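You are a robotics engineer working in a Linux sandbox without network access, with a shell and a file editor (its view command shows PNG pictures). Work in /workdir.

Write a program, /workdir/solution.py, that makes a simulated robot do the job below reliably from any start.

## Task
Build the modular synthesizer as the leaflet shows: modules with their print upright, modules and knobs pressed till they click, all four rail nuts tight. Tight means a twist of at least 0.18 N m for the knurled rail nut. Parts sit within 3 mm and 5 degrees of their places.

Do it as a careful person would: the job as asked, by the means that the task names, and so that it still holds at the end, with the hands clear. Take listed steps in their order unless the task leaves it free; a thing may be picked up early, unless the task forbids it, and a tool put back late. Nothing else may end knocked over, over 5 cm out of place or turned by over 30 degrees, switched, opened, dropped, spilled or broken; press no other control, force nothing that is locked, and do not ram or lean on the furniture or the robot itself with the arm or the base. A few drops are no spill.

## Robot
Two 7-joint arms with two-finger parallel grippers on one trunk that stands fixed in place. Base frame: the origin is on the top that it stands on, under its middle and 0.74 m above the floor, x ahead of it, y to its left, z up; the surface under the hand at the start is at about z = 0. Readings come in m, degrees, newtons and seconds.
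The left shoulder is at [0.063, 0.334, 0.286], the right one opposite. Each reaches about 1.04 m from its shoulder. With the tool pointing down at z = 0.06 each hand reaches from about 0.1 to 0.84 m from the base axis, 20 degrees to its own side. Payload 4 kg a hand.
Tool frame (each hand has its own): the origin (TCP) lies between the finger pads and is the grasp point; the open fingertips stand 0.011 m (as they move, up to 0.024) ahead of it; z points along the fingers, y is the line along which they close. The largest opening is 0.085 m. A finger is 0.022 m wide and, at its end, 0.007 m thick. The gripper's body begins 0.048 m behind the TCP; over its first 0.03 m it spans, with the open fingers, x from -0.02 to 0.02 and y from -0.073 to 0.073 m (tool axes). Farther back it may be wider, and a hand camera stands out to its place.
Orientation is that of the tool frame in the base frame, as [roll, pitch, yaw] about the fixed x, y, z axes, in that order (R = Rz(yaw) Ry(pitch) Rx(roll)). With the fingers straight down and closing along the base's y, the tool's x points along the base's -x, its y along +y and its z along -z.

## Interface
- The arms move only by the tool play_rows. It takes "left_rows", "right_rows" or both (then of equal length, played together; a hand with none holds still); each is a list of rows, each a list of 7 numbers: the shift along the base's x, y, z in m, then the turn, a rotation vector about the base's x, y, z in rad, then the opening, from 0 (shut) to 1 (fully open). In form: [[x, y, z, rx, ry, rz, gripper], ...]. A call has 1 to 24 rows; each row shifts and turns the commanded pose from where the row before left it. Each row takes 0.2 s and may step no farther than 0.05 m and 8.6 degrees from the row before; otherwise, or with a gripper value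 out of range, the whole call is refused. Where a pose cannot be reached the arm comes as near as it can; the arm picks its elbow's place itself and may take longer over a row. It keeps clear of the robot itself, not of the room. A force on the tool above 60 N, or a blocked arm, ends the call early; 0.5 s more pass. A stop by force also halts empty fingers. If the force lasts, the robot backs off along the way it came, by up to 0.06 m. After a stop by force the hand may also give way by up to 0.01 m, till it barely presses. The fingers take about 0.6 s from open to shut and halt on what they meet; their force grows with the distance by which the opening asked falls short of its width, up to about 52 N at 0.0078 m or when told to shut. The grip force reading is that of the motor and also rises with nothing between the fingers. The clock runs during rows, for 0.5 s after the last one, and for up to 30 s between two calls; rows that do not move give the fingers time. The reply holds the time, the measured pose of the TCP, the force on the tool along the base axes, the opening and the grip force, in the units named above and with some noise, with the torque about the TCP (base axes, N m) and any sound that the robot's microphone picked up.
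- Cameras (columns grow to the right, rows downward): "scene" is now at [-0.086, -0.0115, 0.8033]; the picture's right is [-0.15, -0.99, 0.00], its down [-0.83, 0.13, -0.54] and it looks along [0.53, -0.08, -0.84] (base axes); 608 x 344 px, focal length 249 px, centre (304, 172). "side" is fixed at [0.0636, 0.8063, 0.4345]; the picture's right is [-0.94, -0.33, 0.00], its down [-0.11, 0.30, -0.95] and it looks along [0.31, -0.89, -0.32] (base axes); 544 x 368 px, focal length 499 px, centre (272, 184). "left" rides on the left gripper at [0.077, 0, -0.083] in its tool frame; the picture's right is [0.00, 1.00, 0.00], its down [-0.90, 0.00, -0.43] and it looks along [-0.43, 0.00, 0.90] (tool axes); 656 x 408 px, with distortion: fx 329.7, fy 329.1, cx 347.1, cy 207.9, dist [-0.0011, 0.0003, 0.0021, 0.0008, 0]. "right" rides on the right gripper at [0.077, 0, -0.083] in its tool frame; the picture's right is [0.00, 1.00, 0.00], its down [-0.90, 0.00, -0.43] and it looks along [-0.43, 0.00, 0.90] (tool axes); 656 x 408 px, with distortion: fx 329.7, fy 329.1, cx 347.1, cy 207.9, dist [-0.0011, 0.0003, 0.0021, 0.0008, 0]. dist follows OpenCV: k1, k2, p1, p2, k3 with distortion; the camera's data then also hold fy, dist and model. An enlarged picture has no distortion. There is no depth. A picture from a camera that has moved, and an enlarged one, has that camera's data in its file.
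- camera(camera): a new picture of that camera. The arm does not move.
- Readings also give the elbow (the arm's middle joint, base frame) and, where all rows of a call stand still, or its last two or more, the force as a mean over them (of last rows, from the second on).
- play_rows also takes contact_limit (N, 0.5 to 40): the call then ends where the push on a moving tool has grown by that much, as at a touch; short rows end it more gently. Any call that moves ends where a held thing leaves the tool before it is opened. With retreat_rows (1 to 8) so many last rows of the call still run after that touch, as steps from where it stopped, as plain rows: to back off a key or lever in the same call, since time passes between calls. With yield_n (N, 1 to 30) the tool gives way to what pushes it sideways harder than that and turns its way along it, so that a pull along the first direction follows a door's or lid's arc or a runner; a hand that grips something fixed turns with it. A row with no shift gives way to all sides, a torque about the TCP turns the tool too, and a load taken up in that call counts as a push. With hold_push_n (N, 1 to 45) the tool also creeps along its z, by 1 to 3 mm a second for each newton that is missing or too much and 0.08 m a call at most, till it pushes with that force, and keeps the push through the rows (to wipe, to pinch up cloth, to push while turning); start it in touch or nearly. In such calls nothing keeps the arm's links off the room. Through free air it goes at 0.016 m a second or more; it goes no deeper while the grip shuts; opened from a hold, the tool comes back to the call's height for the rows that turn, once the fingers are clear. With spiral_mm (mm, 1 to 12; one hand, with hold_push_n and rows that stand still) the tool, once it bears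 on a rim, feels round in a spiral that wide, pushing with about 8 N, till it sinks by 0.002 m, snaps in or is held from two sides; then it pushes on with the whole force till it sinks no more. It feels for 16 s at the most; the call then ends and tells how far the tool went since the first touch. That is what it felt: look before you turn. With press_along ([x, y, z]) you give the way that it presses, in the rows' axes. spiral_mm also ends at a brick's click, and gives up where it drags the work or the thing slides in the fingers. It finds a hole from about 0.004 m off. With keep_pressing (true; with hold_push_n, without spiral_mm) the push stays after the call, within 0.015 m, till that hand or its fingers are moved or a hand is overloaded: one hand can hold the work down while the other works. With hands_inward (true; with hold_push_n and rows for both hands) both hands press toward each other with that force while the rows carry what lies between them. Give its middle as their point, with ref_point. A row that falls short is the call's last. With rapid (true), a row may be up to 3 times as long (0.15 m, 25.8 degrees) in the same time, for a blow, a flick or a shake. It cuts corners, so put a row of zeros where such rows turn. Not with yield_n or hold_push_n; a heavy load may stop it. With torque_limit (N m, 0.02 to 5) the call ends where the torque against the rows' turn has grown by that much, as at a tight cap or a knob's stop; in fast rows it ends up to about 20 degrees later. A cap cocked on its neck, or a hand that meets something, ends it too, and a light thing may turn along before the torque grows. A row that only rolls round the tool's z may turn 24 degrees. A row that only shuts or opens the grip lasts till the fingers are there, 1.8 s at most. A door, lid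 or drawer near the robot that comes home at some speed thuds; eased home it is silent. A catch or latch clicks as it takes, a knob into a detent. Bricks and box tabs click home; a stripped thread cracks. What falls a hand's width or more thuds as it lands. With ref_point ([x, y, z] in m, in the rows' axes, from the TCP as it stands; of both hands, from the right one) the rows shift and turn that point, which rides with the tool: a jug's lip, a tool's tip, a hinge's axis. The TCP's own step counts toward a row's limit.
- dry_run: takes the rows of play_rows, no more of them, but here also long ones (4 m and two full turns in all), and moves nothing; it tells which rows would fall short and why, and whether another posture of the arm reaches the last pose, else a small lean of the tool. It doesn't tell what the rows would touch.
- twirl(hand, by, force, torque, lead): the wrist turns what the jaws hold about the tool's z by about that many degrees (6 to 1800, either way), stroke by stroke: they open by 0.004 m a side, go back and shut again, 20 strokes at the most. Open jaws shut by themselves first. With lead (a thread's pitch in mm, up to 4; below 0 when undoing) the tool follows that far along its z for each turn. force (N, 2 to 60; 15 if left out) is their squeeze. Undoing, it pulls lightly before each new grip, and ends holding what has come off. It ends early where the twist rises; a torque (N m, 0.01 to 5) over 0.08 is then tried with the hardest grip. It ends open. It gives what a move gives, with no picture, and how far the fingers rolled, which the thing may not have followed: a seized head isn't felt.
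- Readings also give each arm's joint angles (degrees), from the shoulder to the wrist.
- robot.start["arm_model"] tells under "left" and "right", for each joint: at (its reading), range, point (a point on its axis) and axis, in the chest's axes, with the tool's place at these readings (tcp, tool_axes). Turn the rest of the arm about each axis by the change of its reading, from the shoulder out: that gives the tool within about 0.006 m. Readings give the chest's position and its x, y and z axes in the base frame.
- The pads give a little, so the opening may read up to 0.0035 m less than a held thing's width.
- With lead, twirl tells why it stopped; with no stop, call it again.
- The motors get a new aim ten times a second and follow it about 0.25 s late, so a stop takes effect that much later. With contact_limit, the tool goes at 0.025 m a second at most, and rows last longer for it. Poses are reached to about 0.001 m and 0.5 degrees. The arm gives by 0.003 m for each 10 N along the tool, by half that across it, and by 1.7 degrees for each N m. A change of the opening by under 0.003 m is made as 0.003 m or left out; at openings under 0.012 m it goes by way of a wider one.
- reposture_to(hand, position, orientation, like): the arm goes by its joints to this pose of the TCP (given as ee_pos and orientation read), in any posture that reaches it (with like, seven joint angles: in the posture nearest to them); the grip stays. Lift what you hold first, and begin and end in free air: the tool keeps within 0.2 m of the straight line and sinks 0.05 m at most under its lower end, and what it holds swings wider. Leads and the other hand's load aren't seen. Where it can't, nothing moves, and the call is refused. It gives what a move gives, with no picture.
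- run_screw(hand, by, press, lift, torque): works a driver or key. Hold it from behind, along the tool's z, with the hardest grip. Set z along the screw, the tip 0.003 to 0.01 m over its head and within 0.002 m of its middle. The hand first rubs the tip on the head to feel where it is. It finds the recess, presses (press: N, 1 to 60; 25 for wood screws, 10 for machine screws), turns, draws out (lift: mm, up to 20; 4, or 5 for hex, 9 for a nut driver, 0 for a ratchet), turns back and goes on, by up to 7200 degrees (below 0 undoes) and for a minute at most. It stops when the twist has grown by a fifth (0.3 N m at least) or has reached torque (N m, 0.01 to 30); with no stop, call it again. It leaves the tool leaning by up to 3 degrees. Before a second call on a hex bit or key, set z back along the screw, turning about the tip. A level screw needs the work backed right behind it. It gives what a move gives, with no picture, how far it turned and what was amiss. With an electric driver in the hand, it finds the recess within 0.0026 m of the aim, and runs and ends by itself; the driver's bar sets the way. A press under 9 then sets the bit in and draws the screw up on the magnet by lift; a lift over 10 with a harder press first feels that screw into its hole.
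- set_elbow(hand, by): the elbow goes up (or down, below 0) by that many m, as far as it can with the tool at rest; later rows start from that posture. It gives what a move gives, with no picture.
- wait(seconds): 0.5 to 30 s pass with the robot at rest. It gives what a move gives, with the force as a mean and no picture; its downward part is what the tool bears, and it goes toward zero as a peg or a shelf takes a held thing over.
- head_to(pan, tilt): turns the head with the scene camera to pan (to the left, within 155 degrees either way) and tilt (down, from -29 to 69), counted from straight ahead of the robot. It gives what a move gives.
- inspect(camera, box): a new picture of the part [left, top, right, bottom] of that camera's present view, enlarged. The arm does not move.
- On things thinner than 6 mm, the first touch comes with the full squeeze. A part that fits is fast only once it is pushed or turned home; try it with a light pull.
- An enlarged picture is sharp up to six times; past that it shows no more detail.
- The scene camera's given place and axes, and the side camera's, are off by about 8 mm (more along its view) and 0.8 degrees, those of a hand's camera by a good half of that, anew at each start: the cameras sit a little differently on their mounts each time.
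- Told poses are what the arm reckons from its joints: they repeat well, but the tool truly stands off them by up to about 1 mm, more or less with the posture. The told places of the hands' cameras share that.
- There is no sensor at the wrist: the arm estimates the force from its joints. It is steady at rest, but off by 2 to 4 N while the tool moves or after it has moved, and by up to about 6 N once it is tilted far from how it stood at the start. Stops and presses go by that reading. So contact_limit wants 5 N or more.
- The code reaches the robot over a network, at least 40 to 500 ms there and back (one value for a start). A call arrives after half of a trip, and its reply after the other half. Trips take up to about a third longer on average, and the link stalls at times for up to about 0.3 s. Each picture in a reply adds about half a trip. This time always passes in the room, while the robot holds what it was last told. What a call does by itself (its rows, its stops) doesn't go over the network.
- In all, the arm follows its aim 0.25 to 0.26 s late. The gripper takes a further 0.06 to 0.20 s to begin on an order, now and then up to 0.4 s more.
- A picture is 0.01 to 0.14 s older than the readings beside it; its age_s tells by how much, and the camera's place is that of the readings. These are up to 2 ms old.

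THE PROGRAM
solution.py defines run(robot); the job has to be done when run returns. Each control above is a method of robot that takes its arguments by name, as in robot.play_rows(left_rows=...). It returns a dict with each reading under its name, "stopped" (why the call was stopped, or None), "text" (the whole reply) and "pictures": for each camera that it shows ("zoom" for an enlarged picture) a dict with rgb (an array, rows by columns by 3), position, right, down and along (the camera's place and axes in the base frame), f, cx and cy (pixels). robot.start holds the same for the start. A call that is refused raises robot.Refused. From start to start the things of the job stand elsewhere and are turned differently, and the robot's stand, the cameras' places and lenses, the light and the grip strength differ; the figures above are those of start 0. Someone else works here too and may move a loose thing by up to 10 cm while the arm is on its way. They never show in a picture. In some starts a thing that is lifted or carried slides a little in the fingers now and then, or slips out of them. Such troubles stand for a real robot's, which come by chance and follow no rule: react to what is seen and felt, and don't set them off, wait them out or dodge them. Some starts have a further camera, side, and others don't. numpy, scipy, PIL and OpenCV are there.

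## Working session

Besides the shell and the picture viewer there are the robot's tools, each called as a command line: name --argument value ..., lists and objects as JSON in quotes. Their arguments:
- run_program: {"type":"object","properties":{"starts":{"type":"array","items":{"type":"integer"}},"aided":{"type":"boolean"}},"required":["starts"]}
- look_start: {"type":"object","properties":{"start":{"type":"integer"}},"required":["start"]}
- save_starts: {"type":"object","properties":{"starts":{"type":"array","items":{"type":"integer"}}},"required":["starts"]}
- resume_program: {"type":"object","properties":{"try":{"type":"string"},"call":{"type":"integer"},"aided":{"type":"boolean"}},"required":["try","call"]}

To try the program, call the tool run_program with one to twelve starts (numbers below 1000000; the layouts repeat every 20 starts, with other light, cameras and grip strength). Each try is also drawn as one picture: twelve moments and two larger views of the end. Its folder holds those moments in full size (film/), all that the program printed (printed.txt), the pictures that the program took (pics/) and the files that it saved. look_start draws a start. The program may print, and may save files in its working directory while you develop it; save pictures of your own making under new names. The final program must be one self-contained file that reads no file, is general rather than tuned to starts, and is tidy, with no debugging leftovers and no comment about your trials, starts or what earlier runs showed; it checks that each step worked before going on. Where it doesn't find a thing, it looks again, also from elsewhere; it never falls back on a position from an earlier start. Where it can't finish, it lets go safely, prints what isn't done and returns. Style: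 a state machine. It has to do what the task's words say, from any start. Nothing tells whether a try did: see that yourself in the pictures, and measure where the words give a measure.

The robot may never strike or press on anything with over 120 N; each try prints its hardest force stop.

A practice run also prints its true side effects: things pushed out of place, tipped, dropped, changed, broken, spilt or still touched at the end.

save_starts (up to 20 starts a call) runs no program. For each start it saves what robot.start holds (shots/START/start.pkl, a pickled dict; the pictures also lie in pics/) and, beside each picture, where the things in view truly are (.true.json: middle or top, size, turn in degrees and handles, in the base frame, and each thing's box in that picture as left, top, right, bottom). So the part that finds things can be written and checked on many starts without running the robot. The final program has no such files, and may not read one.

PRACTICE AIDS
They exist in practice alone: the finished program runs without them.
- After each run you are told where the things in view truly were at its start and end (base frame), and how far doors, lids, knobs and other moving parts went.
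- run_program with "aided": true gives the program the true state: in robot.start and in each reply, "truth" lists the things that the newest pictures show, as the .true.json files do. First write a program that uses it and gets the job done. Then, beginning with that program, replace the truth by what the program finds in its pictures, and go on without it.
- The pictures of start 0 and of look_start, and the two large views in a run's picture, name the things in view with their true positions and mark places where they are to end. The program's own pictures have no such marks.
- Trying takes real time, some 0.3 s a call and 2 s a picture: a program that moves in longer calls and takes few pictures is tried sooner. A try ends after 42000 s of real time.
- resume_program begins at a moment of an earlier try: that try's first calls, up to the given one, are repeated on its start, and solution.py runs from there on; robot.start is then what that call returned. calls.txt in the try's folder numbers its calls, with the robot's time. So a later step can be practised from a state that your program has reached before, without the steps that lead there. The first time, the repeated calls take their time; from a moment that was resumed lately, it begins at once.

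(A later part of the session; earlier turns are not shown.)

View /workdir/w/a.png

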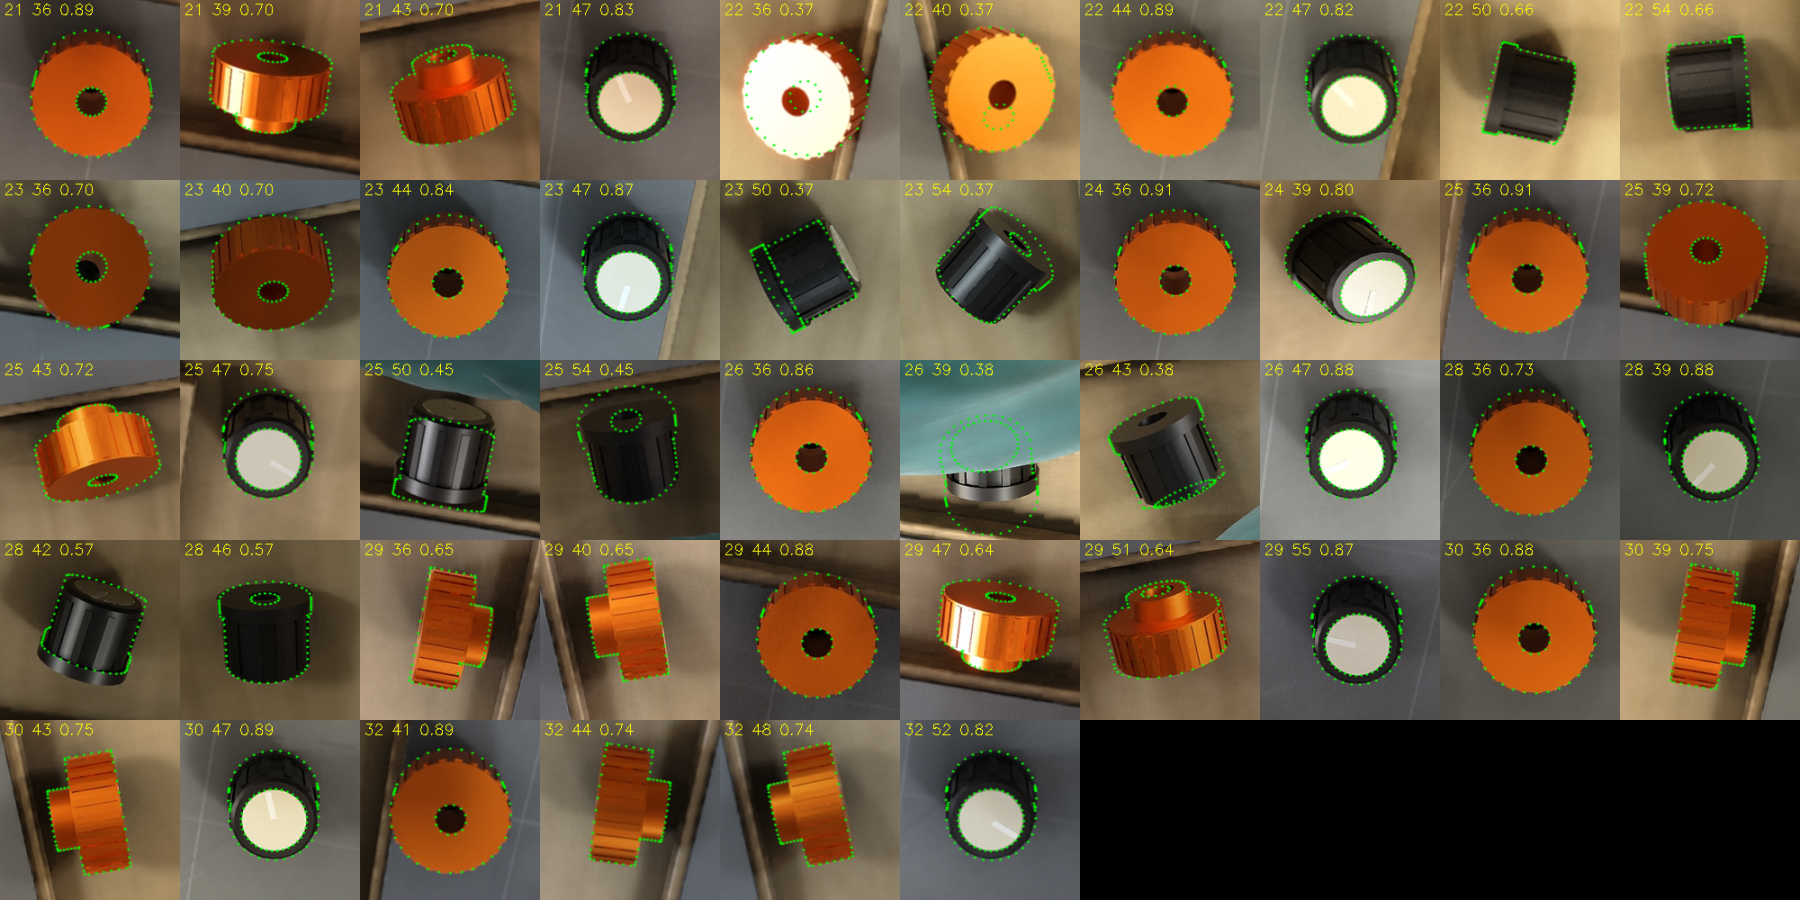

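```bash
cd /workdir && ls -la . src w && wc -l src/*.py && cat src/a_geom.py src/b_view.py
```

```text
.:
total 80
drwxr-xr-x  8 agent agent  4096 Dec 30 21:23 .
drwxr-xr-x 22 root  root   4096 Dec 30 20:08 ..
-rwxr-xr-x  1 agent agent    44 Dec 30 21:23 mk.sh
drwxr-xr-x  2 agent agent  4096 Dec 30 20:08 pics
drwxr-xr-x 23 agent agent  4096 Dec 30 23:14 runs
drwxr-xr-x 22 agent agent  4096 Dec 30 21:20 shots
-rw-r--r--  1 agent agent 37347 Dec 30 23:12 solution.py
drwxr-xr-x  2 agent agent  4096 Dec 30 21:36 src
drwxr-xr-x  3 agent agent  4096 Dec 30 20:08 start0
drwxr-xr-x  2 agent agent  4096 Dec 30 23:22 w

src:
total 64
drwxr-xr-x 2 agent agent  4096 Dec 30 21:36 .
drwxr-xr-x 8 agent agent  4096 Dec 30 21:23 ..
-rw-r--r-- 1 agent agent  4358 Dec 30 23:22 a_geom.py
-rw-r--r-- 1 agent agent 12011 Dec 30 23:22 b_view.py
-rw-r--r-- 1 agent agent 15299 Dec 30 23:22 c_parts.py
-rw-r--r-- 1 agent agent 10026 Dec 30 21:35 d_hand.py
-rw-r--r-- 1 agent agent  2534 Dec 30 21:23 dev.py
-rw-r--r-- 1 agent agent  3920 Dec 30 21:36 e_calib.py

w:
total 15884
drwxr-xr-x 2 agent agent    4096 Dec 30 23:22 .
drwxr-xr-x 8 agent agent    4096 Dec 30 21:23 ..
-rw-r--r-- 1 agent agent 1927179 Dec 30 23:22 a.png
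-rw-r--r-- 1 agent agent 2987849 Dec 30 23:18 b.png
-rw-r--r-- 1 agent agent 4000114 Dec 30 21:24 c.png
-rw-r--r-- 1 agent agent    4137 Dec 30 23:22 c_parts_old.py
-rw-r--r-- 1 agent agent    3875 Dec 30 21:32 cal0.pkl
-rw-r--r-- 1 agent agent    1775 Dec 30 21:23 e1.py
-rw-r--r-- 1 agent agent    1190 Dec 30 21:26 e2.py
-rw-r--r-- 1 agent agent    1857 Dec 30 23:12 e3.py
-rw-r--r-- 1 agent agent    3851 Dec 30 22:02 hooks.py
-rw-r--r-- 1 agent agent     822 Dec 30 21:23 m.py
-rw-r--r-- 1 agent agent    1446 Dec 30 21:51 p1.py
-rw-r--r-- 1 agent agent     621 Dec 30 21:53 p2.py
-rw-r--r-- 1 agent agent    2295 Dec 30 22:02 p3.py
-rw-r--r-- 1 agent agent    1761 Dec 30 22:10 p4.py
-rw-r--r-- 1 agent agent    1327 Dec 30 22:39 p5.py
-rw-r--r-- 1 agent agent    2265 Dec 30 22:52 p6.py
-rw-r--r-- 1 agent agent     350 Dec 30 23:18 s1.py
-rw-r--r-- 1 agent agent     425 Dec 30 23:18 s2.py
-rw-r--r-- 1 agent agent     400 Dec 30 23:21 s3.py
-rw-r--r-- 1 agent agent     948 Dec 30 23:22 s4.py
-rw-r--r-- 1 agent agent 3606758 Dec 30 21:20 sc0.png
-rw-r--r-- 1 agent agent 3626546 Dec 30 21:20 sc1.png
-rw-r--r-- 1 agent agent    1180 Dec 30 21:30 t1.py
-rw-r--r-- 1 agent agent    2947 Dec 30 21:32 t2.py
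-rw-r--r-- 1 agent agent    2109 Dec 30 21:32 t3.py
-rw-r--r-- 1 agent agent     519 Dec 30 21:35 t4.py
-rw-r--r-- 1 agent agent    4245 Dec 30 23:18 util.py
  133 src/a_geom.py
  256 src/b_view.py
  300 src/c_parts.py
  231 src/d_hand.py
   40 src/dev.py
   80 src/e_calib.py
 1040 total
"""Builds the modular synthesizer: five modules, two clamp rails, four rail nuts, eight knobs.

Lengths are in metres and angles in degrees. Poses are 4 x 4 matrices in the robot's base frame.
"""
import copy
import itertools

import cv2
import numpy as np
from scipy import ndimage
from scipy.optimize import least_squares
from scipy.spatial.transform import Rotation

# ---------------------------------------------------------------- geometry

X, Y, Z = np.eye(3)


def unit(v):
    v = np.asarray(v, float)
    return v / np.maximum(np.linalg.norm(v, axis=-1, keepdims=True), 1e-12)


def wrap(angle, period=360.0):
    return (angle + period / 2) % period - period / 2


def heading(v):
    return float(np.degrees(np.arctan2(v[1], v[0])))


def angle_between(a, b):
    return float(np.degrees(np.arccos(np.clip(unit(a) @ unit(b), -1, 1))))


def turn(axis, angle):
    return Rotation.from_rotvec(unit(axis) * np.radians(angle)).as_matrix()


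def frame(rotation=None, position=(0, 0, 0)):
    pose = np.eye(4)
    if rotation is not None:
        pose[:3, :3] = rotation
    pose[:3, 3] = position
    return pose


def flat(x, y, z=0.0, yaw=0.0):
    return frame(turn(Z, yaw), (x, y, z))


def nudge(six):
    """The small motion given by three shifts and a rotation vector (rad)."""
    return frame(Rotation.from_rotvec(six[3:]).as_matrix(), six[:3])


def shifted(pose, shift):
    return frame(pose[:3, :3], pose[:3, 3] + shift)


def inverse(pose):
    return frame(pose[:3, :3].T, -pose[:3, :3].T @ pose[:3, 3])


def apply(pose, points):
    return np.asarray(points, float) @ pose[:3, :3].T + pose[:3, 3]


def yaw_of(pose):
    return heading(pose[:3, 0])


def tilt_of(pose):
    return angle_between(pose[:3, 2], Z)


class Box:
    """A block between two corners, given in the frame `pose`."""

    def __init__(self, low, high, pose=None):
        self.low, self.high = np.minimum(low, high), np.maximum(low, high)
        self.pose = np.eye(4) if pose is None else pose

    def moved(self, pose):
        other = copy.copy(self)
        other.pose = pose @ self.pose
        return other

    def distance(self, points):
        """Distance of each point from the block, below zero inside."""
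        local = apply(inverse(self.pose), points)
        out = np.maximum(self.low - local, local - self.high)
        return np.linalg.norm(np.maximum(out, 0), axis=-1) + np.minimum(out.max(axis=-1), 0)

    def hides(self, eye, points):
        """Tells for each point whether the block lies between it and the eye."""
        back = inverse(self.pose)
        start = apply(back, eye)
        way = apply(back, points) - start
        way = np.where(np.abs(way) < 1e-9, 1e-9, way)
        a, b = (self.low - start) / way, (self.high - start) / way
        enter, leave = np.minimum(a, b).max(axis=-1), np.maximum(a, b).min(axis=-1)
        return (enter < leave) & (leave > 0) & (enter < 1 - 0.0012 / np.linalg.norm(way, axis=-1))

    def surface(self, spacing):
        """Points spread over the faces of the block."""
        ticks = [np.linspace(a, b, int(np.ceil((b - a) / spacing)) + 1) for a, b in zip(self.low, self.high)]
        grid = np.stack(np.meshgrid(*ticks), axis=-1).reshape(-1, 3)
        outer = np.any(np.isclose(grid, self.low) | np.isclose(grid, self.high), axis=1)
        return apply(self.pose, grid[outer])


class Drum(Box):
    """A round block about the z axis of the frame `pose`."""

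    def __init__(self, radius, bottom, top, pose=None):
        super().__init__((-radius, -radius, bottom), (radius, radius, top), pose)

    def distance(self, points):
        local = apply(inverse(self.pose), points)
        out = np.stack([np.hypot(local[..., 0], local[..., 1]) - self.high[0],
                        np.maximum(self.low[2] - local[..., 2], local[..., 2] - self.high[2])], axis=-1)
        return np.linalg.norm(np.maximum(out, 0), axis=-1) + np.minimum(out.max(axis=-1), 0)

    def surface(self, spacing):
        angles = np.linspace(0, 2 * np.pi, 16, endpoint=False)
        heights = np.linspace(self.low[2], self.high[2], 3)
        return apply(self.pose, [(self.high[0] * np.cos(a), self.high[0] * np.sin(a), z) for a in angles for z in heights])


def centred_box(half_x, half_y, bottom, top, x=0.0, y=0.0):
    return Box((x - half_x, y - half_y, bottom), (x + half_x, y + half_y, top))


# ---------------------------------------------------------------- pictures


class View:
    """One picture with the place of its camera and the blocks that hide things from it."""

    def __init__(self, picture, pose, blockers=()):
        self.rgb = picture["rgb"].astype(np.float32) / 255
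        self.height, self.width = self.rgb.shape[:2]
        self.focal = np.array([picture["f"], picture.get("fy", picture["f"])], float)
        self.centre = np.array([picture["cx"], picture["cy"]], float) - 0.5
        self.pose = pose
        self.blockers = list(blockers)

    @property
    def eye(self):
        return self.pose[:3, 3]

    def project(self, points, pose=None):
        local = apply(inverse(self.pose if pose is None else pose), points)
        return local[..., :2] / np.maximum(local[..., 2:], 1e-3) * self.focal + self.centre

    def ray(self, pixels):
        slope = (np.asarray(pixels, float) - self.centre) / self.focal
        return unit(np.concatenate([slope, np.ones_like(slope[..., :1])], axis=-1) @ self.pose[:3, :3].T)

    def on_plane(self, pixels, z):
        ray = self.ray(pixels)
        return self.eye + ray * (z - self.eye[2]) / np.minimum(ray[..., 2:], -1e-3)

    def scale(self, point):
        """Pixels for each metre at that point."""
        return self.focal[0] / max((np.asarray(point) - self.eye) @ self.pose[:3, 2], 1e-3)

    def sees(self, points, blockers=(), margin=2):
        pixels = self.project(points)
        seen = np.all((pixels > margin) & (pixels < np.array([self.width, self.height]) - 1 - margin), axis=-1)
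        for box in itertools.chain(self.blockers, blockers):
            seen &= ~box.hides(self.eye, points)
        return seen

    def sample(self, pixels, image=None):
        image = self.rgb if image is None else image
        pixels = np.asarray(pixels, np.float32)
        rows = pixels.reshape(-1, pixels.shape[-2], 2)
        values = cv2.remap(image, rows, None, cv2.INTER_LINEAR, borderMode=cv2.BORDER_REPLICATE)
        return values.reshape(pixels.shape[:-1] + image.shape[2:])

    def colours(self, points):
        return self.sample(self.project(points))


BRIGHT = np.array([1.0, 1.0, 1.0]) / 3
DARK = -BRIGHT
ANY = np.zeros(3)


class Edges:
    """Points on the edges of a part, each with its direction, its way out and the tint that lies inside."""

    def __init__(self, points=(), along=(), outward=(), tint=()):
        self.points, self.along, self.outward, self.tint = (
            np.asarray(a, float).reshape(-1, 3) for a in (points, along, outward, tint))

    def __len__(self):
        return len(self.points)

    def __add__(self, other):
        return Edges(*(np.vstack([getattr(self, k), getattr(other, k)])
                       for k in ("points", "along", "outward", "tint")))

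    def __getitem__(self, keep):
        return Edges(self.points[keep], self.along[keep], self.outward[keep], self.tint[keep])

    def moved(self, pose):
        rotation = pose[:3, :3].T
        return Edges(apply(pose, self.points), self.along @ rotation, self.outward @ rotation, self.tint)


def line(a, b, outward, tint, spacing=0.003):
    a, b = np.array(a, float), np.array(b, float)
    count = max(6, int(np.linalg.norm(b - a) / spacing))
    points = a + np.linspace(0.08, 0.92, count)[:, None] * (b - a)
    return Edges(points, [unit(b - a)] * count, [outward] * count, [tint] * count)


def circle(x, y, z, radius, tint, count=16):
    angles = np.arange(count) * 2 * np.pi / count
    outward = np.stack([np.cos(angles), np.sin(angles), 0 * angles], axis=1)
    return Edges(np.array([x, y, z]) + radius * outward, np.cross(Z, outward), outward, [tint] * count)


def rectangle(x0, x1, y0, y1, z, tint, spacing=0.003):
    return (line((x0, y0, z), (x1, y0, z), -Y, tint, spacing) + line((x0, y1, z), (x1, y1, z), Y, tint, spacing)
            + line((x0, y0, z), (x0, y1, z), -X, tint, spacing) + line((x1, y0, z), (x1, y1, z), X, tint, spacing))


class Trace:
    """How much a picture looks like each of some edges, along short lines across them."""

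    STEP = 0.5

    def __init__(self, view, edges, pose, reach):
        self.view, self.edges = view, edges
        placed = edges.moved(pose)
        self.base = view.project(placed.points)
        along = unit(view.project(placed.points + 1e-4 * placed.along) - self.base)
        normal = along[:, ::-1] * [1, -1]
        side = np.sum(normal * (view.project(placed.points + 1e-4 * placed.outward) - self.base), axis=1)
        self.normal = normal * np.where(side < 0, -1, 1)[:, None]
        self.scale = view.scale(placed.points.mean(axis=0))
        count = int(max(reach * self.scale, 2.5) / self.STEP) + 3
        self.offsets = np.arange(-count, count + 1) * self.STEP
        across = self.base[:, None] + self.offsets[None, :, None] * self.normal[:, None]
        colours = np.mean([view.sample(across + k * along[:, None]) for k in (-1.5, -0.5, 0.5, 1.5)], axis=0)
        fall = -ndimage.gaussian_filter1d(colours, 1.6, axis=1, order=1, mode="nearest") / self.STEP
        plain = ~edges.tint.any(axis=1)
        strength = np.einsum("nkc,nc->nk", fall, edges.tint)
        strength[plain] = np.linalg.norm(fall[plain], axis=2) / np.sqrt(3)
        self.strength = np.maximum(strength, 0) / (colours.mean(axis=2) + 0.2)

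    def offset_of(self, pixels):
        return np.sum((pixels - self.base) * self.normal, axis=-1)

    def support(self, offsets):
        """The mean likeness where the edges would lie at these offsets (one row for each guess)."""
        wide = ndimage.maximum_filter1d(self.strength, 5, axis=1)
        likeness = np.pad(wide / (wide + 0.08), ((0, 0), (1, 1)))
        index = np.clip(np.rint((offsets - self.offsets[0]) / self.STEP).astype(int) + 1, 0, len(self.offsets) + 1)
        return likeness[np.arange(len(self.edges)), index].mean(axis=-1)

    def peaks(self):
        """The offset of the best edge on each line, and whether there is one."""
        inner = self.strength[:, 1:-1]
        is_peak = (inner >= self.strength[:, :-2]) & (inner > self.strength[:, 2:])
        nearness = 1 - 0.5 * (self.offsets[1:-1] / self.offsets[-1]) ** 2
        index = np.argmax(inner * is_peak * nearness, axis=1)
        rows = np.arange(len(index))
        before, top, after = (self.strength[rows, index + k] for k in range(3))
        found = is_peak[rows, index] & (top > 0.02)
        part = 0.5 * (before - after) / np.minimum(before - 2 * top + after, -1e-9)
        return self.offsets[index + 1] + self.STEP * np.clip(part, -1, 1), found


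def traces_for(views, model, pose, reach, blockers=()):
    """Traces of the edges that each view shows of a model: a function from the eye's place to edges."""
    traces = []
    for view in views:
        edges = model(apply(inverse(pose), view.eye))
        edges = edges[view.sees(apply(pose, edges.points), blockers, margin=5)]
        if len(edges) >= 6:
            traces.append(Trace(view, edges, pose, reach))
    return traces


def search_pose(view, model, pose, reach, swing, blockers=(), rise=0.0):
    """The shift (up to reach, and rise in height) and turn (up to swing) that lays a model best on a picture."""
    points = model(apply(inverse(pose), view.eye)).points
    radius = np.linalg.norm(points[:, :2], axis=1).max()
    best = (-1.0, pose)
    for height in np.linspace(-rise, rise, 2 * int(np.ceil(rise / 0.004)) + 1):
        way = pose[:3, 3] - view.eye
        level = shifted(pose, way * height / way[2])
        for trace in traces_for([view], model, level, 1.3 * reach + np.radians(swing) * radius, blockers):
            step = max(reach / 14, 1.5 / trace.scale)
            shifts = np.arange(-int(reach / step), int(reach / step) + 1) * step
            angles = np.linspace(-swing, swing, 2 * int(np.ceil(np.radians(swing) * radius / step / 1.5)) + 1)
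            guesses = np.stack(np.meshgrid(shifts, shifts, angles), axis=-1).reshape(-1, 3)

            def moved(guess):
                return frame(turn(Z, guess[2]) @ level[:3, :3], level[:3, 3] + [guess[0], guess[1], 0])

            slopes = np.array([trace.offset_of(view.project(apply(moved(small), trace.edges.points))) / small.sum()
                               for small in np.diag([1e-4, 1e-4, 0.05])])
            support = trace.support(guesses @ slopes)
            if support.max() > best[0]:
                best = (support.max(), moved(guesses[np.argmax(support)]))
    return best[1]


class Fit:
    """A fitted pose, the share of the expected edges that were found there, and how far it may be off."""

    def __init__(self, pose, share=0.0, doubt=np.inf):
        self.pose, self.share, self.doubt = pose, share, doubt


def robust(misses, width):
    return misses / (1 + (misses / width) ** 2) ** 0.45


def fit_pose(views, model, pose, slack, blockers=(), reaches=(0.002, 0.001, 0.0006)):
    """Moves a model till its edges lie on those of the pictures.

    slack: how far the pose may give along and about its own axes (three lengths, three angles).
    """
    slack = np.maximum(np.concatenate([slack[:3], np.radians(slack[3:])]), 1e-7)
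    change = np.zeros(6)
    for reach in reaches:
        traces = traces_for(views, model, pose @ nudge(change * slack), reach, blockers)
        if not traces:
            return Fit(pose)
        peaks = [trace.peaks() for trace in traces]

        def misses(change):
            placed = pose @ nudge(change * slack)
            return np.concatenate([(t.offset_of(t.view.project(apply(placed, t.edges.points))) - offsets)[found]
                                   for t, (offsets, found) in zip(traces, peaks)])

        width = max(0.7, 0.3 * reach * traces[0].scale)
        result = least_squares(lambda c: np.concatenate([robust(misses(c), width), c]), change, max_nfev=25)
        change = result.x
    close = np.abs(misses(change)) < max(1.2, 0.0003 * traces[0].scale)
    spread = np.sqrt(np.diag(np.linalg.inv(result.jac.T @ result.jac))) * slack
    return Fit(pose @ nudge(change * slack), close.sum() / sum(len(t.edges) for t in traces), spread[:2].max())



def paint(patches, cell):
    """A picture of coloured rectangles with the frame's origin in its middle; rows run along y."""
    half = np.ceil(np.abs(np.array([p[:4] for p in patches])).max(axis=0)[[1, 3]] / cell - 0.5).astype(int)
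    fine = 4
    x, y = np.meshgrid(*[((np.arange((2 * h + 1) * fine) + 0.5) / fine - h - 0.5) * cell for h in half])
    image = np.zeros(x.shape + (3,), np.float32) + np.float32(patches[0][4])
    for x0, x1, y0, y1, colour in patches:
        image[(x >= x0) & (x <= x1) & (y >= y0) & (y <= y1)] = colour
    return cv2.resize(image, tuple(2 * half + 1), interpolation=cv2.INTER_AREA)


def match_patches(view, patches, z, centre, radius, cell, yaws, count=3):
    """The best places for a pattern that lies level at height z: a list of (score, x, y, yaw)."""
    pattern = paint(patches, cell)
    half = np.array(pattern.shape[1::-1]) // 2
    blur = 0.4 * cell * view.scale((*centre, z))
    image = cv2.GaussianBlur(view.rgb, (0, 0), blur) if blur > 0.5 else view.rgb
    steps = int(radius / cell)
    x, y = np.meshgrid(*[np.arange(-steps - h, steps + h + 1) * cell for h in half])
    grid = np.stack([x, y, 0 * x], axis=-1)
    inner = grid[half[1]:-half[1], half[0]:-half[0]]
    found = []
    for yaw in yaws:
        pose = flat(*centre, z, yaw)
        scores = cv2.matchTemplate(view.sample(view.project(apply(pose, grid)), image), pattern, cv2.TM_CCOEFF_NORMED)
        peaks = (scores == ndimage.maximum_filter(scores, 7)) & (scores > 0.25)
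        places = apply(pose, inner[peaks])
        keep = view.sees(places)
        found += [(float(s), p[0], p[1], yaw) for s, p in zip(scores[peaks][keep], places[keep])]
    best = []
    for guess in sorted(found, reverse=True):
        if all(np.hypot(guess[1] - b[1], guess[2] - b[2]) > 0.03 for b in best):
            best.append(guess)
        if len(best) == count:
            break
    return best
```

```bash
cd /workdir && cat src/c_parts.py
```

```text
# ---------------------------------------------------------------- the parts
# Each part's frame lies in the middle of its underside. For the case, the modules and the rails x runs
# along the row of modules; y points to the top of the print, and on a knob it is the pointer's way.

MAT_TOP = 0.011
GRID = 0.00508
CASE_RAIL_TOP, DECK, STUD_TOP = 0.0445, 0.0465, 0.070
STUD_X, STUD_Y = 0.141, 0.0606
PANEL_TOP, PANEL_HALF, HANDLE_TOP, SHAFT_LENGTH = 0.028, 0.0642, 0.048, 0.013
GOLD, WOOD = np.array([0.7, 0.4, -0.6]), np.array([0.8, 0.0, -0.8])
GREY, PINE, METAL = (0.42, 0.42, 0.43), (0.78, 0.66, 0.47), (0.85, 0.85, 0.85)
SLOT_EDGES = (np.cumsum([0, 12, 8, 11, 10, 9]) - 25) * GRID
SLOTS = (SLOT_EDGES[:-1] + SLOT_EDGES[1:]) / 2


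class Module:
    """A panel with a handle, jacks and shafts, on a dark body."""

    middle = np.array([0, 0, PANEL_TOP])
    reach = 0.075

    def __init__(self, name, slot, colour, shafts):
        self.name, self.slot, self.colour = f"{name} module", slot, colour
        self.half = (SLOT_EDGES[slot + 1] - SLOT_EDGES[slot]) / 2 - 0.0002
        self.shafts = (0.036, -0.036)[:shafts]
        rows = (0.0115,) if shafts == 2 else (0.0115, -0.028, -0.043)
        self.jacks = [(x, y) for x in (-0.01, 0.01) for y in rows]
        self.blocks = [centred_box(self.half - 0.003, 0.05, 0, PANEL_TOP - 0.002),
                       centred_box(self.half, PANEL_HALF, PANEL_TOP - 0.002, PANEL_TOP),
                       centred_box(0.011, 0.00375, PANEL_TOP, HANDLE_TOP)]
        self.blocks += [Drum(0.003, PANEL_TOP, PANEL_TOP + SHAFT_LENGTH, flat(0, y)) for y in self.shafts]

    def edges(self, eye):
        edges = rectangle(-self.half, self.half, -PANEL_HALF, PANEL_HALF, PANEL_TOP, ANY, 0.004)
        for x, y in self.jacks:
            edges += circle(x, y, PANEL_TOP + 0.0015, 0.0017, DARK, 12) + circle(x, y, PANEL_TOP + 0.001, 0.004, ANY, 10)
        return edges[~self.blocks[2].hides(eye, edges.points)]

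    def patches(self, ground):
        marks = [(-0.003, 0.003, y - 0.004, y + 0.004, (0.6, 0.6, 0.6)) for y in (-0.036, 0.036)]
        return [(-self.half - 0.012, self.half + 0.012, -0.076, 0.076, ground),
                (-self.half, self.half, -PANEL_HALF, PANEL_HALF, self.colour),
                (-0.011, 0.011, -0.005, 0.005, (0.6, 0.6, 0.6))] + marks

    def sightings(self, view, centre, radius):
        found = []
        for ground in (GREY, PINE):
            for score, x, y, yaw in match_patches(view, self.patches(np.array(ground) * 0.8), MAT_TOP + PANEL_TOP,
                                                  centre, radius, 0.004, range(0, 180, 6)):
                pose = flat(x, y, MAT_TOP, yaw)
                panel = apply(pose, [(u, v, PANEL_TOP) for u in (-0.013, 0.013) for v in (-0.055, -0.02, 0.02, 0.055)])
                if view.sees(panel).mean() > 0.7:
                    colour = np.median(view.colours(panel[view.sees(panel)]), axis=0)
                    if self is min(MODULES, key=lambda module: angle_between(module.colour, colour)):
                        found.append((score, pose))
        return [sighting for sighting in found if sighting[0] > 0.55]

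    def measure(self, views, guess, blockers=()):
        fits = []
        for half_turn in (0, 180):
            pose = search_pose(views[0], self.edges, guess @ flat(0, 0, 0, half_turn), 0.012, 8, blockers, 0.012)
            fits.append(fit_pose(views, self.edges, pose, (0.01, 0.01, 0.01, 15, 15, 6), blockers,
                                 (0.006, 0.004, 0.002, 0.001, 0.0006)))
        return max(fits, key=lambda fit: fit.share)


MODULES = [Module("oscillator", 0, (0.78, 0.2, 0.16), 2), Module("wobbler", 1, (0.88, 0.72, 0.16), 1),
           Module("filter", 2, (0.2, 0.36, 0.72), 2), Module("envelope", 3, (0.17, 0.55, 0.27), 2),
           Module("output", 4, (0.88, 0.86, 0.8), 1)]


class Rail:
    """A bright bar with a hole near each end."""

    name = "clamp rail"
    half_length, half_width, height = 0.151, 0.0076, 0.011
    middle = np.array([0, 0, height])
    reach = 0.155
    blocks = [centred_box(half_length, half_width, 0, height)]

    def edges(self, eye):
        edges = Edges()
        for side in (-1, 1):
            x, y = side * self.half_length, side * self.half_width
            flank_shows, end_shows = side * eye[1] > self.half_width, side * eye[0] > self.half_length
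            edges += line((-x, y, self.height), (x, y, self.height), side * Y, ANY if flank_shows else BRIGHT, 0.005)
            edges += line((x, -y, self.height), (x, y, self.height), side * X, ANY if end_shows else BRIGHT, 0.002)
            edges += circle(side * STUD_X, 0, self.height, 0.00395, ANY, 24)
        return edges

    def sightings(self, view, centre, radius):
        patches = [(-0.163, 0.163, -0.019, 0.019, GREY),
                   (-self.half_length, self.half_length, -self.half_width, self.half_width, METAL)]
        found = match_patches(view, patches, MAT_TOP + self.height, centre, radius, 0.004, range(0, 180, 2), 5)
        return [(score, flat(x, y, MAT_TOP, yaw)) for score, x, y, yaw in found if score > 0.55]

    def measure(self, views, guess, blockers=()):
        pose = search_pose(views[0], self.edges, guess, 0.012, 3, blockers, 0.012)
        return fit_pose(views, self.edges, pose, (0.01, 0.01, 0.01, 2, 5, 3), blockers, (0.004, 0.002, 0.001, 0.0006))


def directions(count):
    """Unit vectors spread evenly over the sphere, straight up among them."""
    z = np.linspace(1, -1, count)
    around = np.arange(count) * np.pi * (3 - np.sqrt(5))
    return np.stack([np.sqrt(1 - z * z) * np.cos(around), np.sqrt(1 - z * z) * np.sin(around), z], axis=1)


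def about_axis(axis):
    """A rotation whose z is that axis; its x is level."""
    x = unit(np.cross(axis, Z)) if np.hypot(*axis[:2]) > 1e-6 else X
    return np.array([x, np.cross(axis, x), axis]).T


class RoundPart:
    """A small turned part, made of drums (radius, bottom, top), with circles on its end faces."""

    reach = 0.018

    def __init__(self, drums, faces, tint):
        self.drums, self.faces, self.tint = drums, faces, tint
        self.blocks = [Drum(*drum) for drum in drums]
        self.height = drums[-1][2]
        self.middle = np.array([0, 0, self.height / 2])

    def edges(self, eye):
        edges = Edges()
        for radius, bottom, top in self.drums:
            if np.hypot(*eye[:2]) > radius:
                for side in (-1, 1):
                    outward = turn(Z, heading(eye) + side * np.degrees(np.arccos(radius / np.hypot(*eye[:2]))))[:, 0]
                    edges += line(radius * outward + bottom * Z, radius * outward + top * Z, outward, self.tint, 0.0015)
            for z, facing in ((bottom, -1), (top, 1)):
                rim = circle(0, 0, z, radius, self.tint, 32)
                near = np.sum((eye - rim.points) * rim.outward, axis=1) > 0
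                rim.outward = rim.outward + facing * Z
                edges += rim[~near if (eye[2] - z) * facing > 0 else near]
        sight = edges.points[:, None] + unit(eye - edges.points)[:, None] * np.linspace(-0.024, 0.024, 25)[:, None]
        edges = edges[np.all([block.distance(sight).min(axis=1) > -0.0003 for block in self.blocks], axis=0)]
        for radius, z, facing, tint, count in self.faces:
            if unit(eye - z * Z)[2] * facing > 0.15:
                edges += circle(0, 0, z, radius, tint, count)
        return edges

    def outline(self, view, pose, origin, zoom, size):
        """A small picture of the part's shape, with its middle at the origin."""
        image = np.zeros((size, size), np.float32)
        for radius, bottom, top, value in self.shades(view, pose):
            points = np.vstack([circle(0, 0, z, radius, ANY, 20).points for z in (bottom, top)])
            pixels = (view.project(apply(pose, points)) - origin) * zoom + (size - 1) / 2
            cv2.fillConvexPoly(image, cv2.convexHull(np.int32(pixels * 16)), value, cv2.LINE_8, 4)
        return cv2.GaussianBlur(image, (0, 0), 0.7)

    def shades(self, view, pose):
        return [(*drum, 1.0) for drum in self.drums]

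    def guesses(self, views, middle, reach, axes, count=6):
        """The poses near a place whose shape is most like what the pictures show."""
        cell, half = 0.001, 20
        margin = int(1.5 * max(reach) / cell)
        ticks = [np.arange(-int(r / 0.0015), int(r / 0.0015) + 1) * 0.0015 for r in reach]
        places = middle + np.stack(np.meshgrid(*ticks), axis=-1).reshape(-1, 3)
        crops = []
        for view in views:
            origin, zoom = view.project(middle), 1 / (cell * view.scale(middle))
            steps = np.arange(-half - margin, half + margin + 1) / zoom
            likeness = cv2.GaussianBlur(self.likeness(view.rgb), (0, 0), 0.5 / zoom)
            crop = view.sample(origin + np.stack(np.meshgrid(steps, steps), axis=-1), likeness)
            index = np.clip(np.rint((view.project(places) - origin) * zoom).astype(int) + margin, 0, 2 * margin)
            crops.append((view, origin, zoom, crop, index))
        ranked = []
        for axis in axes:
            pose = frame(about_axis(axis), middle - axis * self.height / 2)
            scores = np.mean([cv2.matchTemplate(crop, self.outline(view, pose, origin, zoom, 2 * half + 1),
                                                cv2.TM_CCOEFF_NORMED)[index[:, 1], index[:, 0]]
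                              for view, origin, zoom, crop, index in crops], axis=0)
            ranked.append((scores.max(), shifted(pose, places[np.argmax(scores)] - middle)))
        best = []
        for score, pose in sorted(ranked, key=lambda entry: -entry[0]):
            if len(best) < count and all(angle_between(pose[:3, 2], other[:3, 2]) > 25 for _, other in best):
                best.append((score, pose))
        return best

    def measure(self, views, guess, blockers=(), reach=(0.018, 0.018, 0.012), axes=directions(200)):
        fits = []
        for score, pose in self.guesses(views, apply(guess, self.middle), reach, axes):
            fit = fit_pose(views, self.edges, pose, (0.003, 0.003, 0.003, 12, 12, 0), blockers)
            fits.append((fit.share + 2 * score, fit))
        return max(fits, key=lambda entry: entry[0])[1]


def spots(view, feature, z, centre, radius, inner, outer, least):
    """Places at height z where a feature is greater in a small disc than in nearly all of a ring round it."""
    cell = 0.001
    steps = np.arange(-int(radius / cell), int(radius / cell) + 1) * cell
    x, y = np.meshgrid(steps + centre[0], steps + centre[1])
    grid = np.stack([x, y, 0 * x + z], axis=-1)
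    blur = max(0.5 * cell * view.scale((*centre, z)), 0.3)
    image = view.sample(view.project(grid), cv2.GaussianBlur(feature, (0, 0), blur))
    u, v = np.meshgrid(*[np.arange(-int(outer[1] / cell), int(outer[1] / cell) + 1) * cell] * 2)
    distance, sector = np.hypot(u, v), np.floor(np.arctan2(v, u) / (np.pi / 4)) % 8
    masks = [distance <= inner] + [(distance >= outer[0]) & (distance <= outer[1]) & (sector == k) for k in range(8)]
    disc, *ring = [cv2.filter2D(image, -1, np.float32(mask / mask.sum())) for mask in masks]
    scores = ndimage.uniform_filter(disc - np.sort(ring, axis=0)[-2], 3)
    peaks = (scores == ndimage.maximum_filter(scores, 21)) & (scores > least)
    return [(float(score), place) for score, place in zip(scores[peaks], grid[peaks])
            if view.sees(place + circle(0, 0, 0, outer[0], ANY, 8).points).all()]


def log_brightness(rgb):
    return np.log(rgb.mean(axis=2) + 0.04)


class Nut(RoundPart):
    """An orange knurled wheel on a collar."""

    name = "rail nut"

    def __init__(self):
        super().__init__([(0.0067, 0, 0.005), (0.013, 0.005, 0.015)],
                         [(0.0032, 0.015, 1, DARK, 20), (0.0032, 0, -1, DARK, 12)], np.array([0.3, -0.3, -0.9]))

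    def edges(self, eye):
        edges = super().edges(eye)
        edges.tint[edges.points[:, 2] > self.height - 1e-6] = ANY
        return edges

    @staticmethod
    def likeness(rgb):
        red, green, blue = np.moveaxis(rgb, 2, 0)
        return np.clip(((red - 2 * blue) / (red + 0.03) - 0.15) / 0.4, 0, 1) * np.clip((0.9 * red - green) / 0.03, 0, 1)

    def sightings(self, view, centre, radius, z=0.02):
        found = spots(view, self.likeness(view.rgb), z, centre, radius, 0.008, (0.02, 0.024), 0.45)
        return [(score, flat(*(place - self.middle))) for score, place in found]


class Knob(RoundPart):
    """A black ribbed knob with a cream cap, on which a pale line is the pointer."""

    name = "knob"
    cap = 0.0068

    def __init__(self):
        super().__init__([(0.0101, 0, 0.003), (0.0093, 0.003, 0.016)],
                         [(self.cap, 0.017, 1, BRIGHT, 36), (0.0031, 0, -1, DARK, 16)], DARK)
        self.height, self.middle = 0.017, np.array([0, 0, 0.0085])

    @staticmethod
    def likeness(rgb):
        return -log_brightness(rgb)

    def shades(self, view, pose):
        shades = super().shades(view, pose)
        if (view.eye - apply(pose, self.height * Z)) @ pose[:3, 2] > 0:
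            shades.append((self.cap, self.height, self.height, 0.4 - 0.9 * max(pose[2, 2], 0)))
        return shades

    def sightings(self, view, centre, radius, z=0.02):
        light = log_brightness(view.rgb)
        upright = spots(view, light, z + 0.005, centre, radius, 0.0045, (0.0076, 0.0096), 0.5)
        lying = spots(view, -light, z - 0.008, centre, radius, 0.007, (0.016, 0.02), 0.6)
        return ([(0.6 * score, flat(*(place - self.height * Z))) for score, place in upright]
                + [(0.4 * score, flat(*(place - self.middle))) for score, place in lying])


RAIL, NUT, KNOB = Rail(), Nut(), Knob()


def case_edges(eye):
    edges = Edges()
    for side in (-1, 1):
        inner, outer = sorted((side * 0.0522, side * 0.0691))
        edges += rectangle(-0.1271, 0.1271, inner, outer, CASE_RAIL_TOP, BRIGHT, 0.005)
        edges += line((side * 0.1525, -0.055, 0.0457), (side * 0.1525, 0.055, 0.0457), -side * X, WOOD, 0.008)
        for x in SLOT_EDGES[1:-1] + side * 0.0018:
            edges += line((x, -0.05, 0.0424), (x, 0.05, 0.0424), side * X, BRIGHT, 0.008)
        for x in SLOTS + side * 0.0032:
            edges += line((x, -0.028, 0.0182), (x, 0.028, 0.0182), side * X, GOLD, 0.008)
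    return edges


def case_blocks():
    blocks = [centred_box(0.0012, 0.052, 0, 0.0424, x) for x in SLOT_EDGES[1:-1]]
    for side in (-1, 1):
        blocks.append(centred_box(0.127, 0.0083, 0, CASE_RAIL_TOP, y=side * STUD_Y))
        blocks.append(centred_box(0.0127, 0.069, 0, DECK, x=side * 0.1398))
        blocks.append(centred_box(0.0066, 0.072, 0, 0.0457, x=side * 0.1594))
        blocks += [centred_box(0.003, 0.003, DECK, STUD_TOP, side * STUD_X, y) for y in (-STUD_Y, STUD_Y)]
    return blocks


def case_patches():
    """The empty case from above, as coloured rectangles (x0, x1, y0, y1, colour)."""
    patches = [(-0.174, 0.174, -0.08, 0.08, GREY), (-0.166, 0.166, -0.072, 0.072, (0.7, 0.42, 0.22)),
               (-0.153, 0.153, -0.072, 0.072, (0.22, 0.21, 0.22)), (-0.127, 0.127, -0.069, 0.069, METAL),
               (-0.127, 0.127, -0.052, 0.052, (0.08, 0.15, 0.1))]
    return patches + [(x - 0.002, x + 0.002, -0.052, 0.052, (0.5, 0.5, 0.5)) for x in SLOT_EDGES[1:-1]]
```

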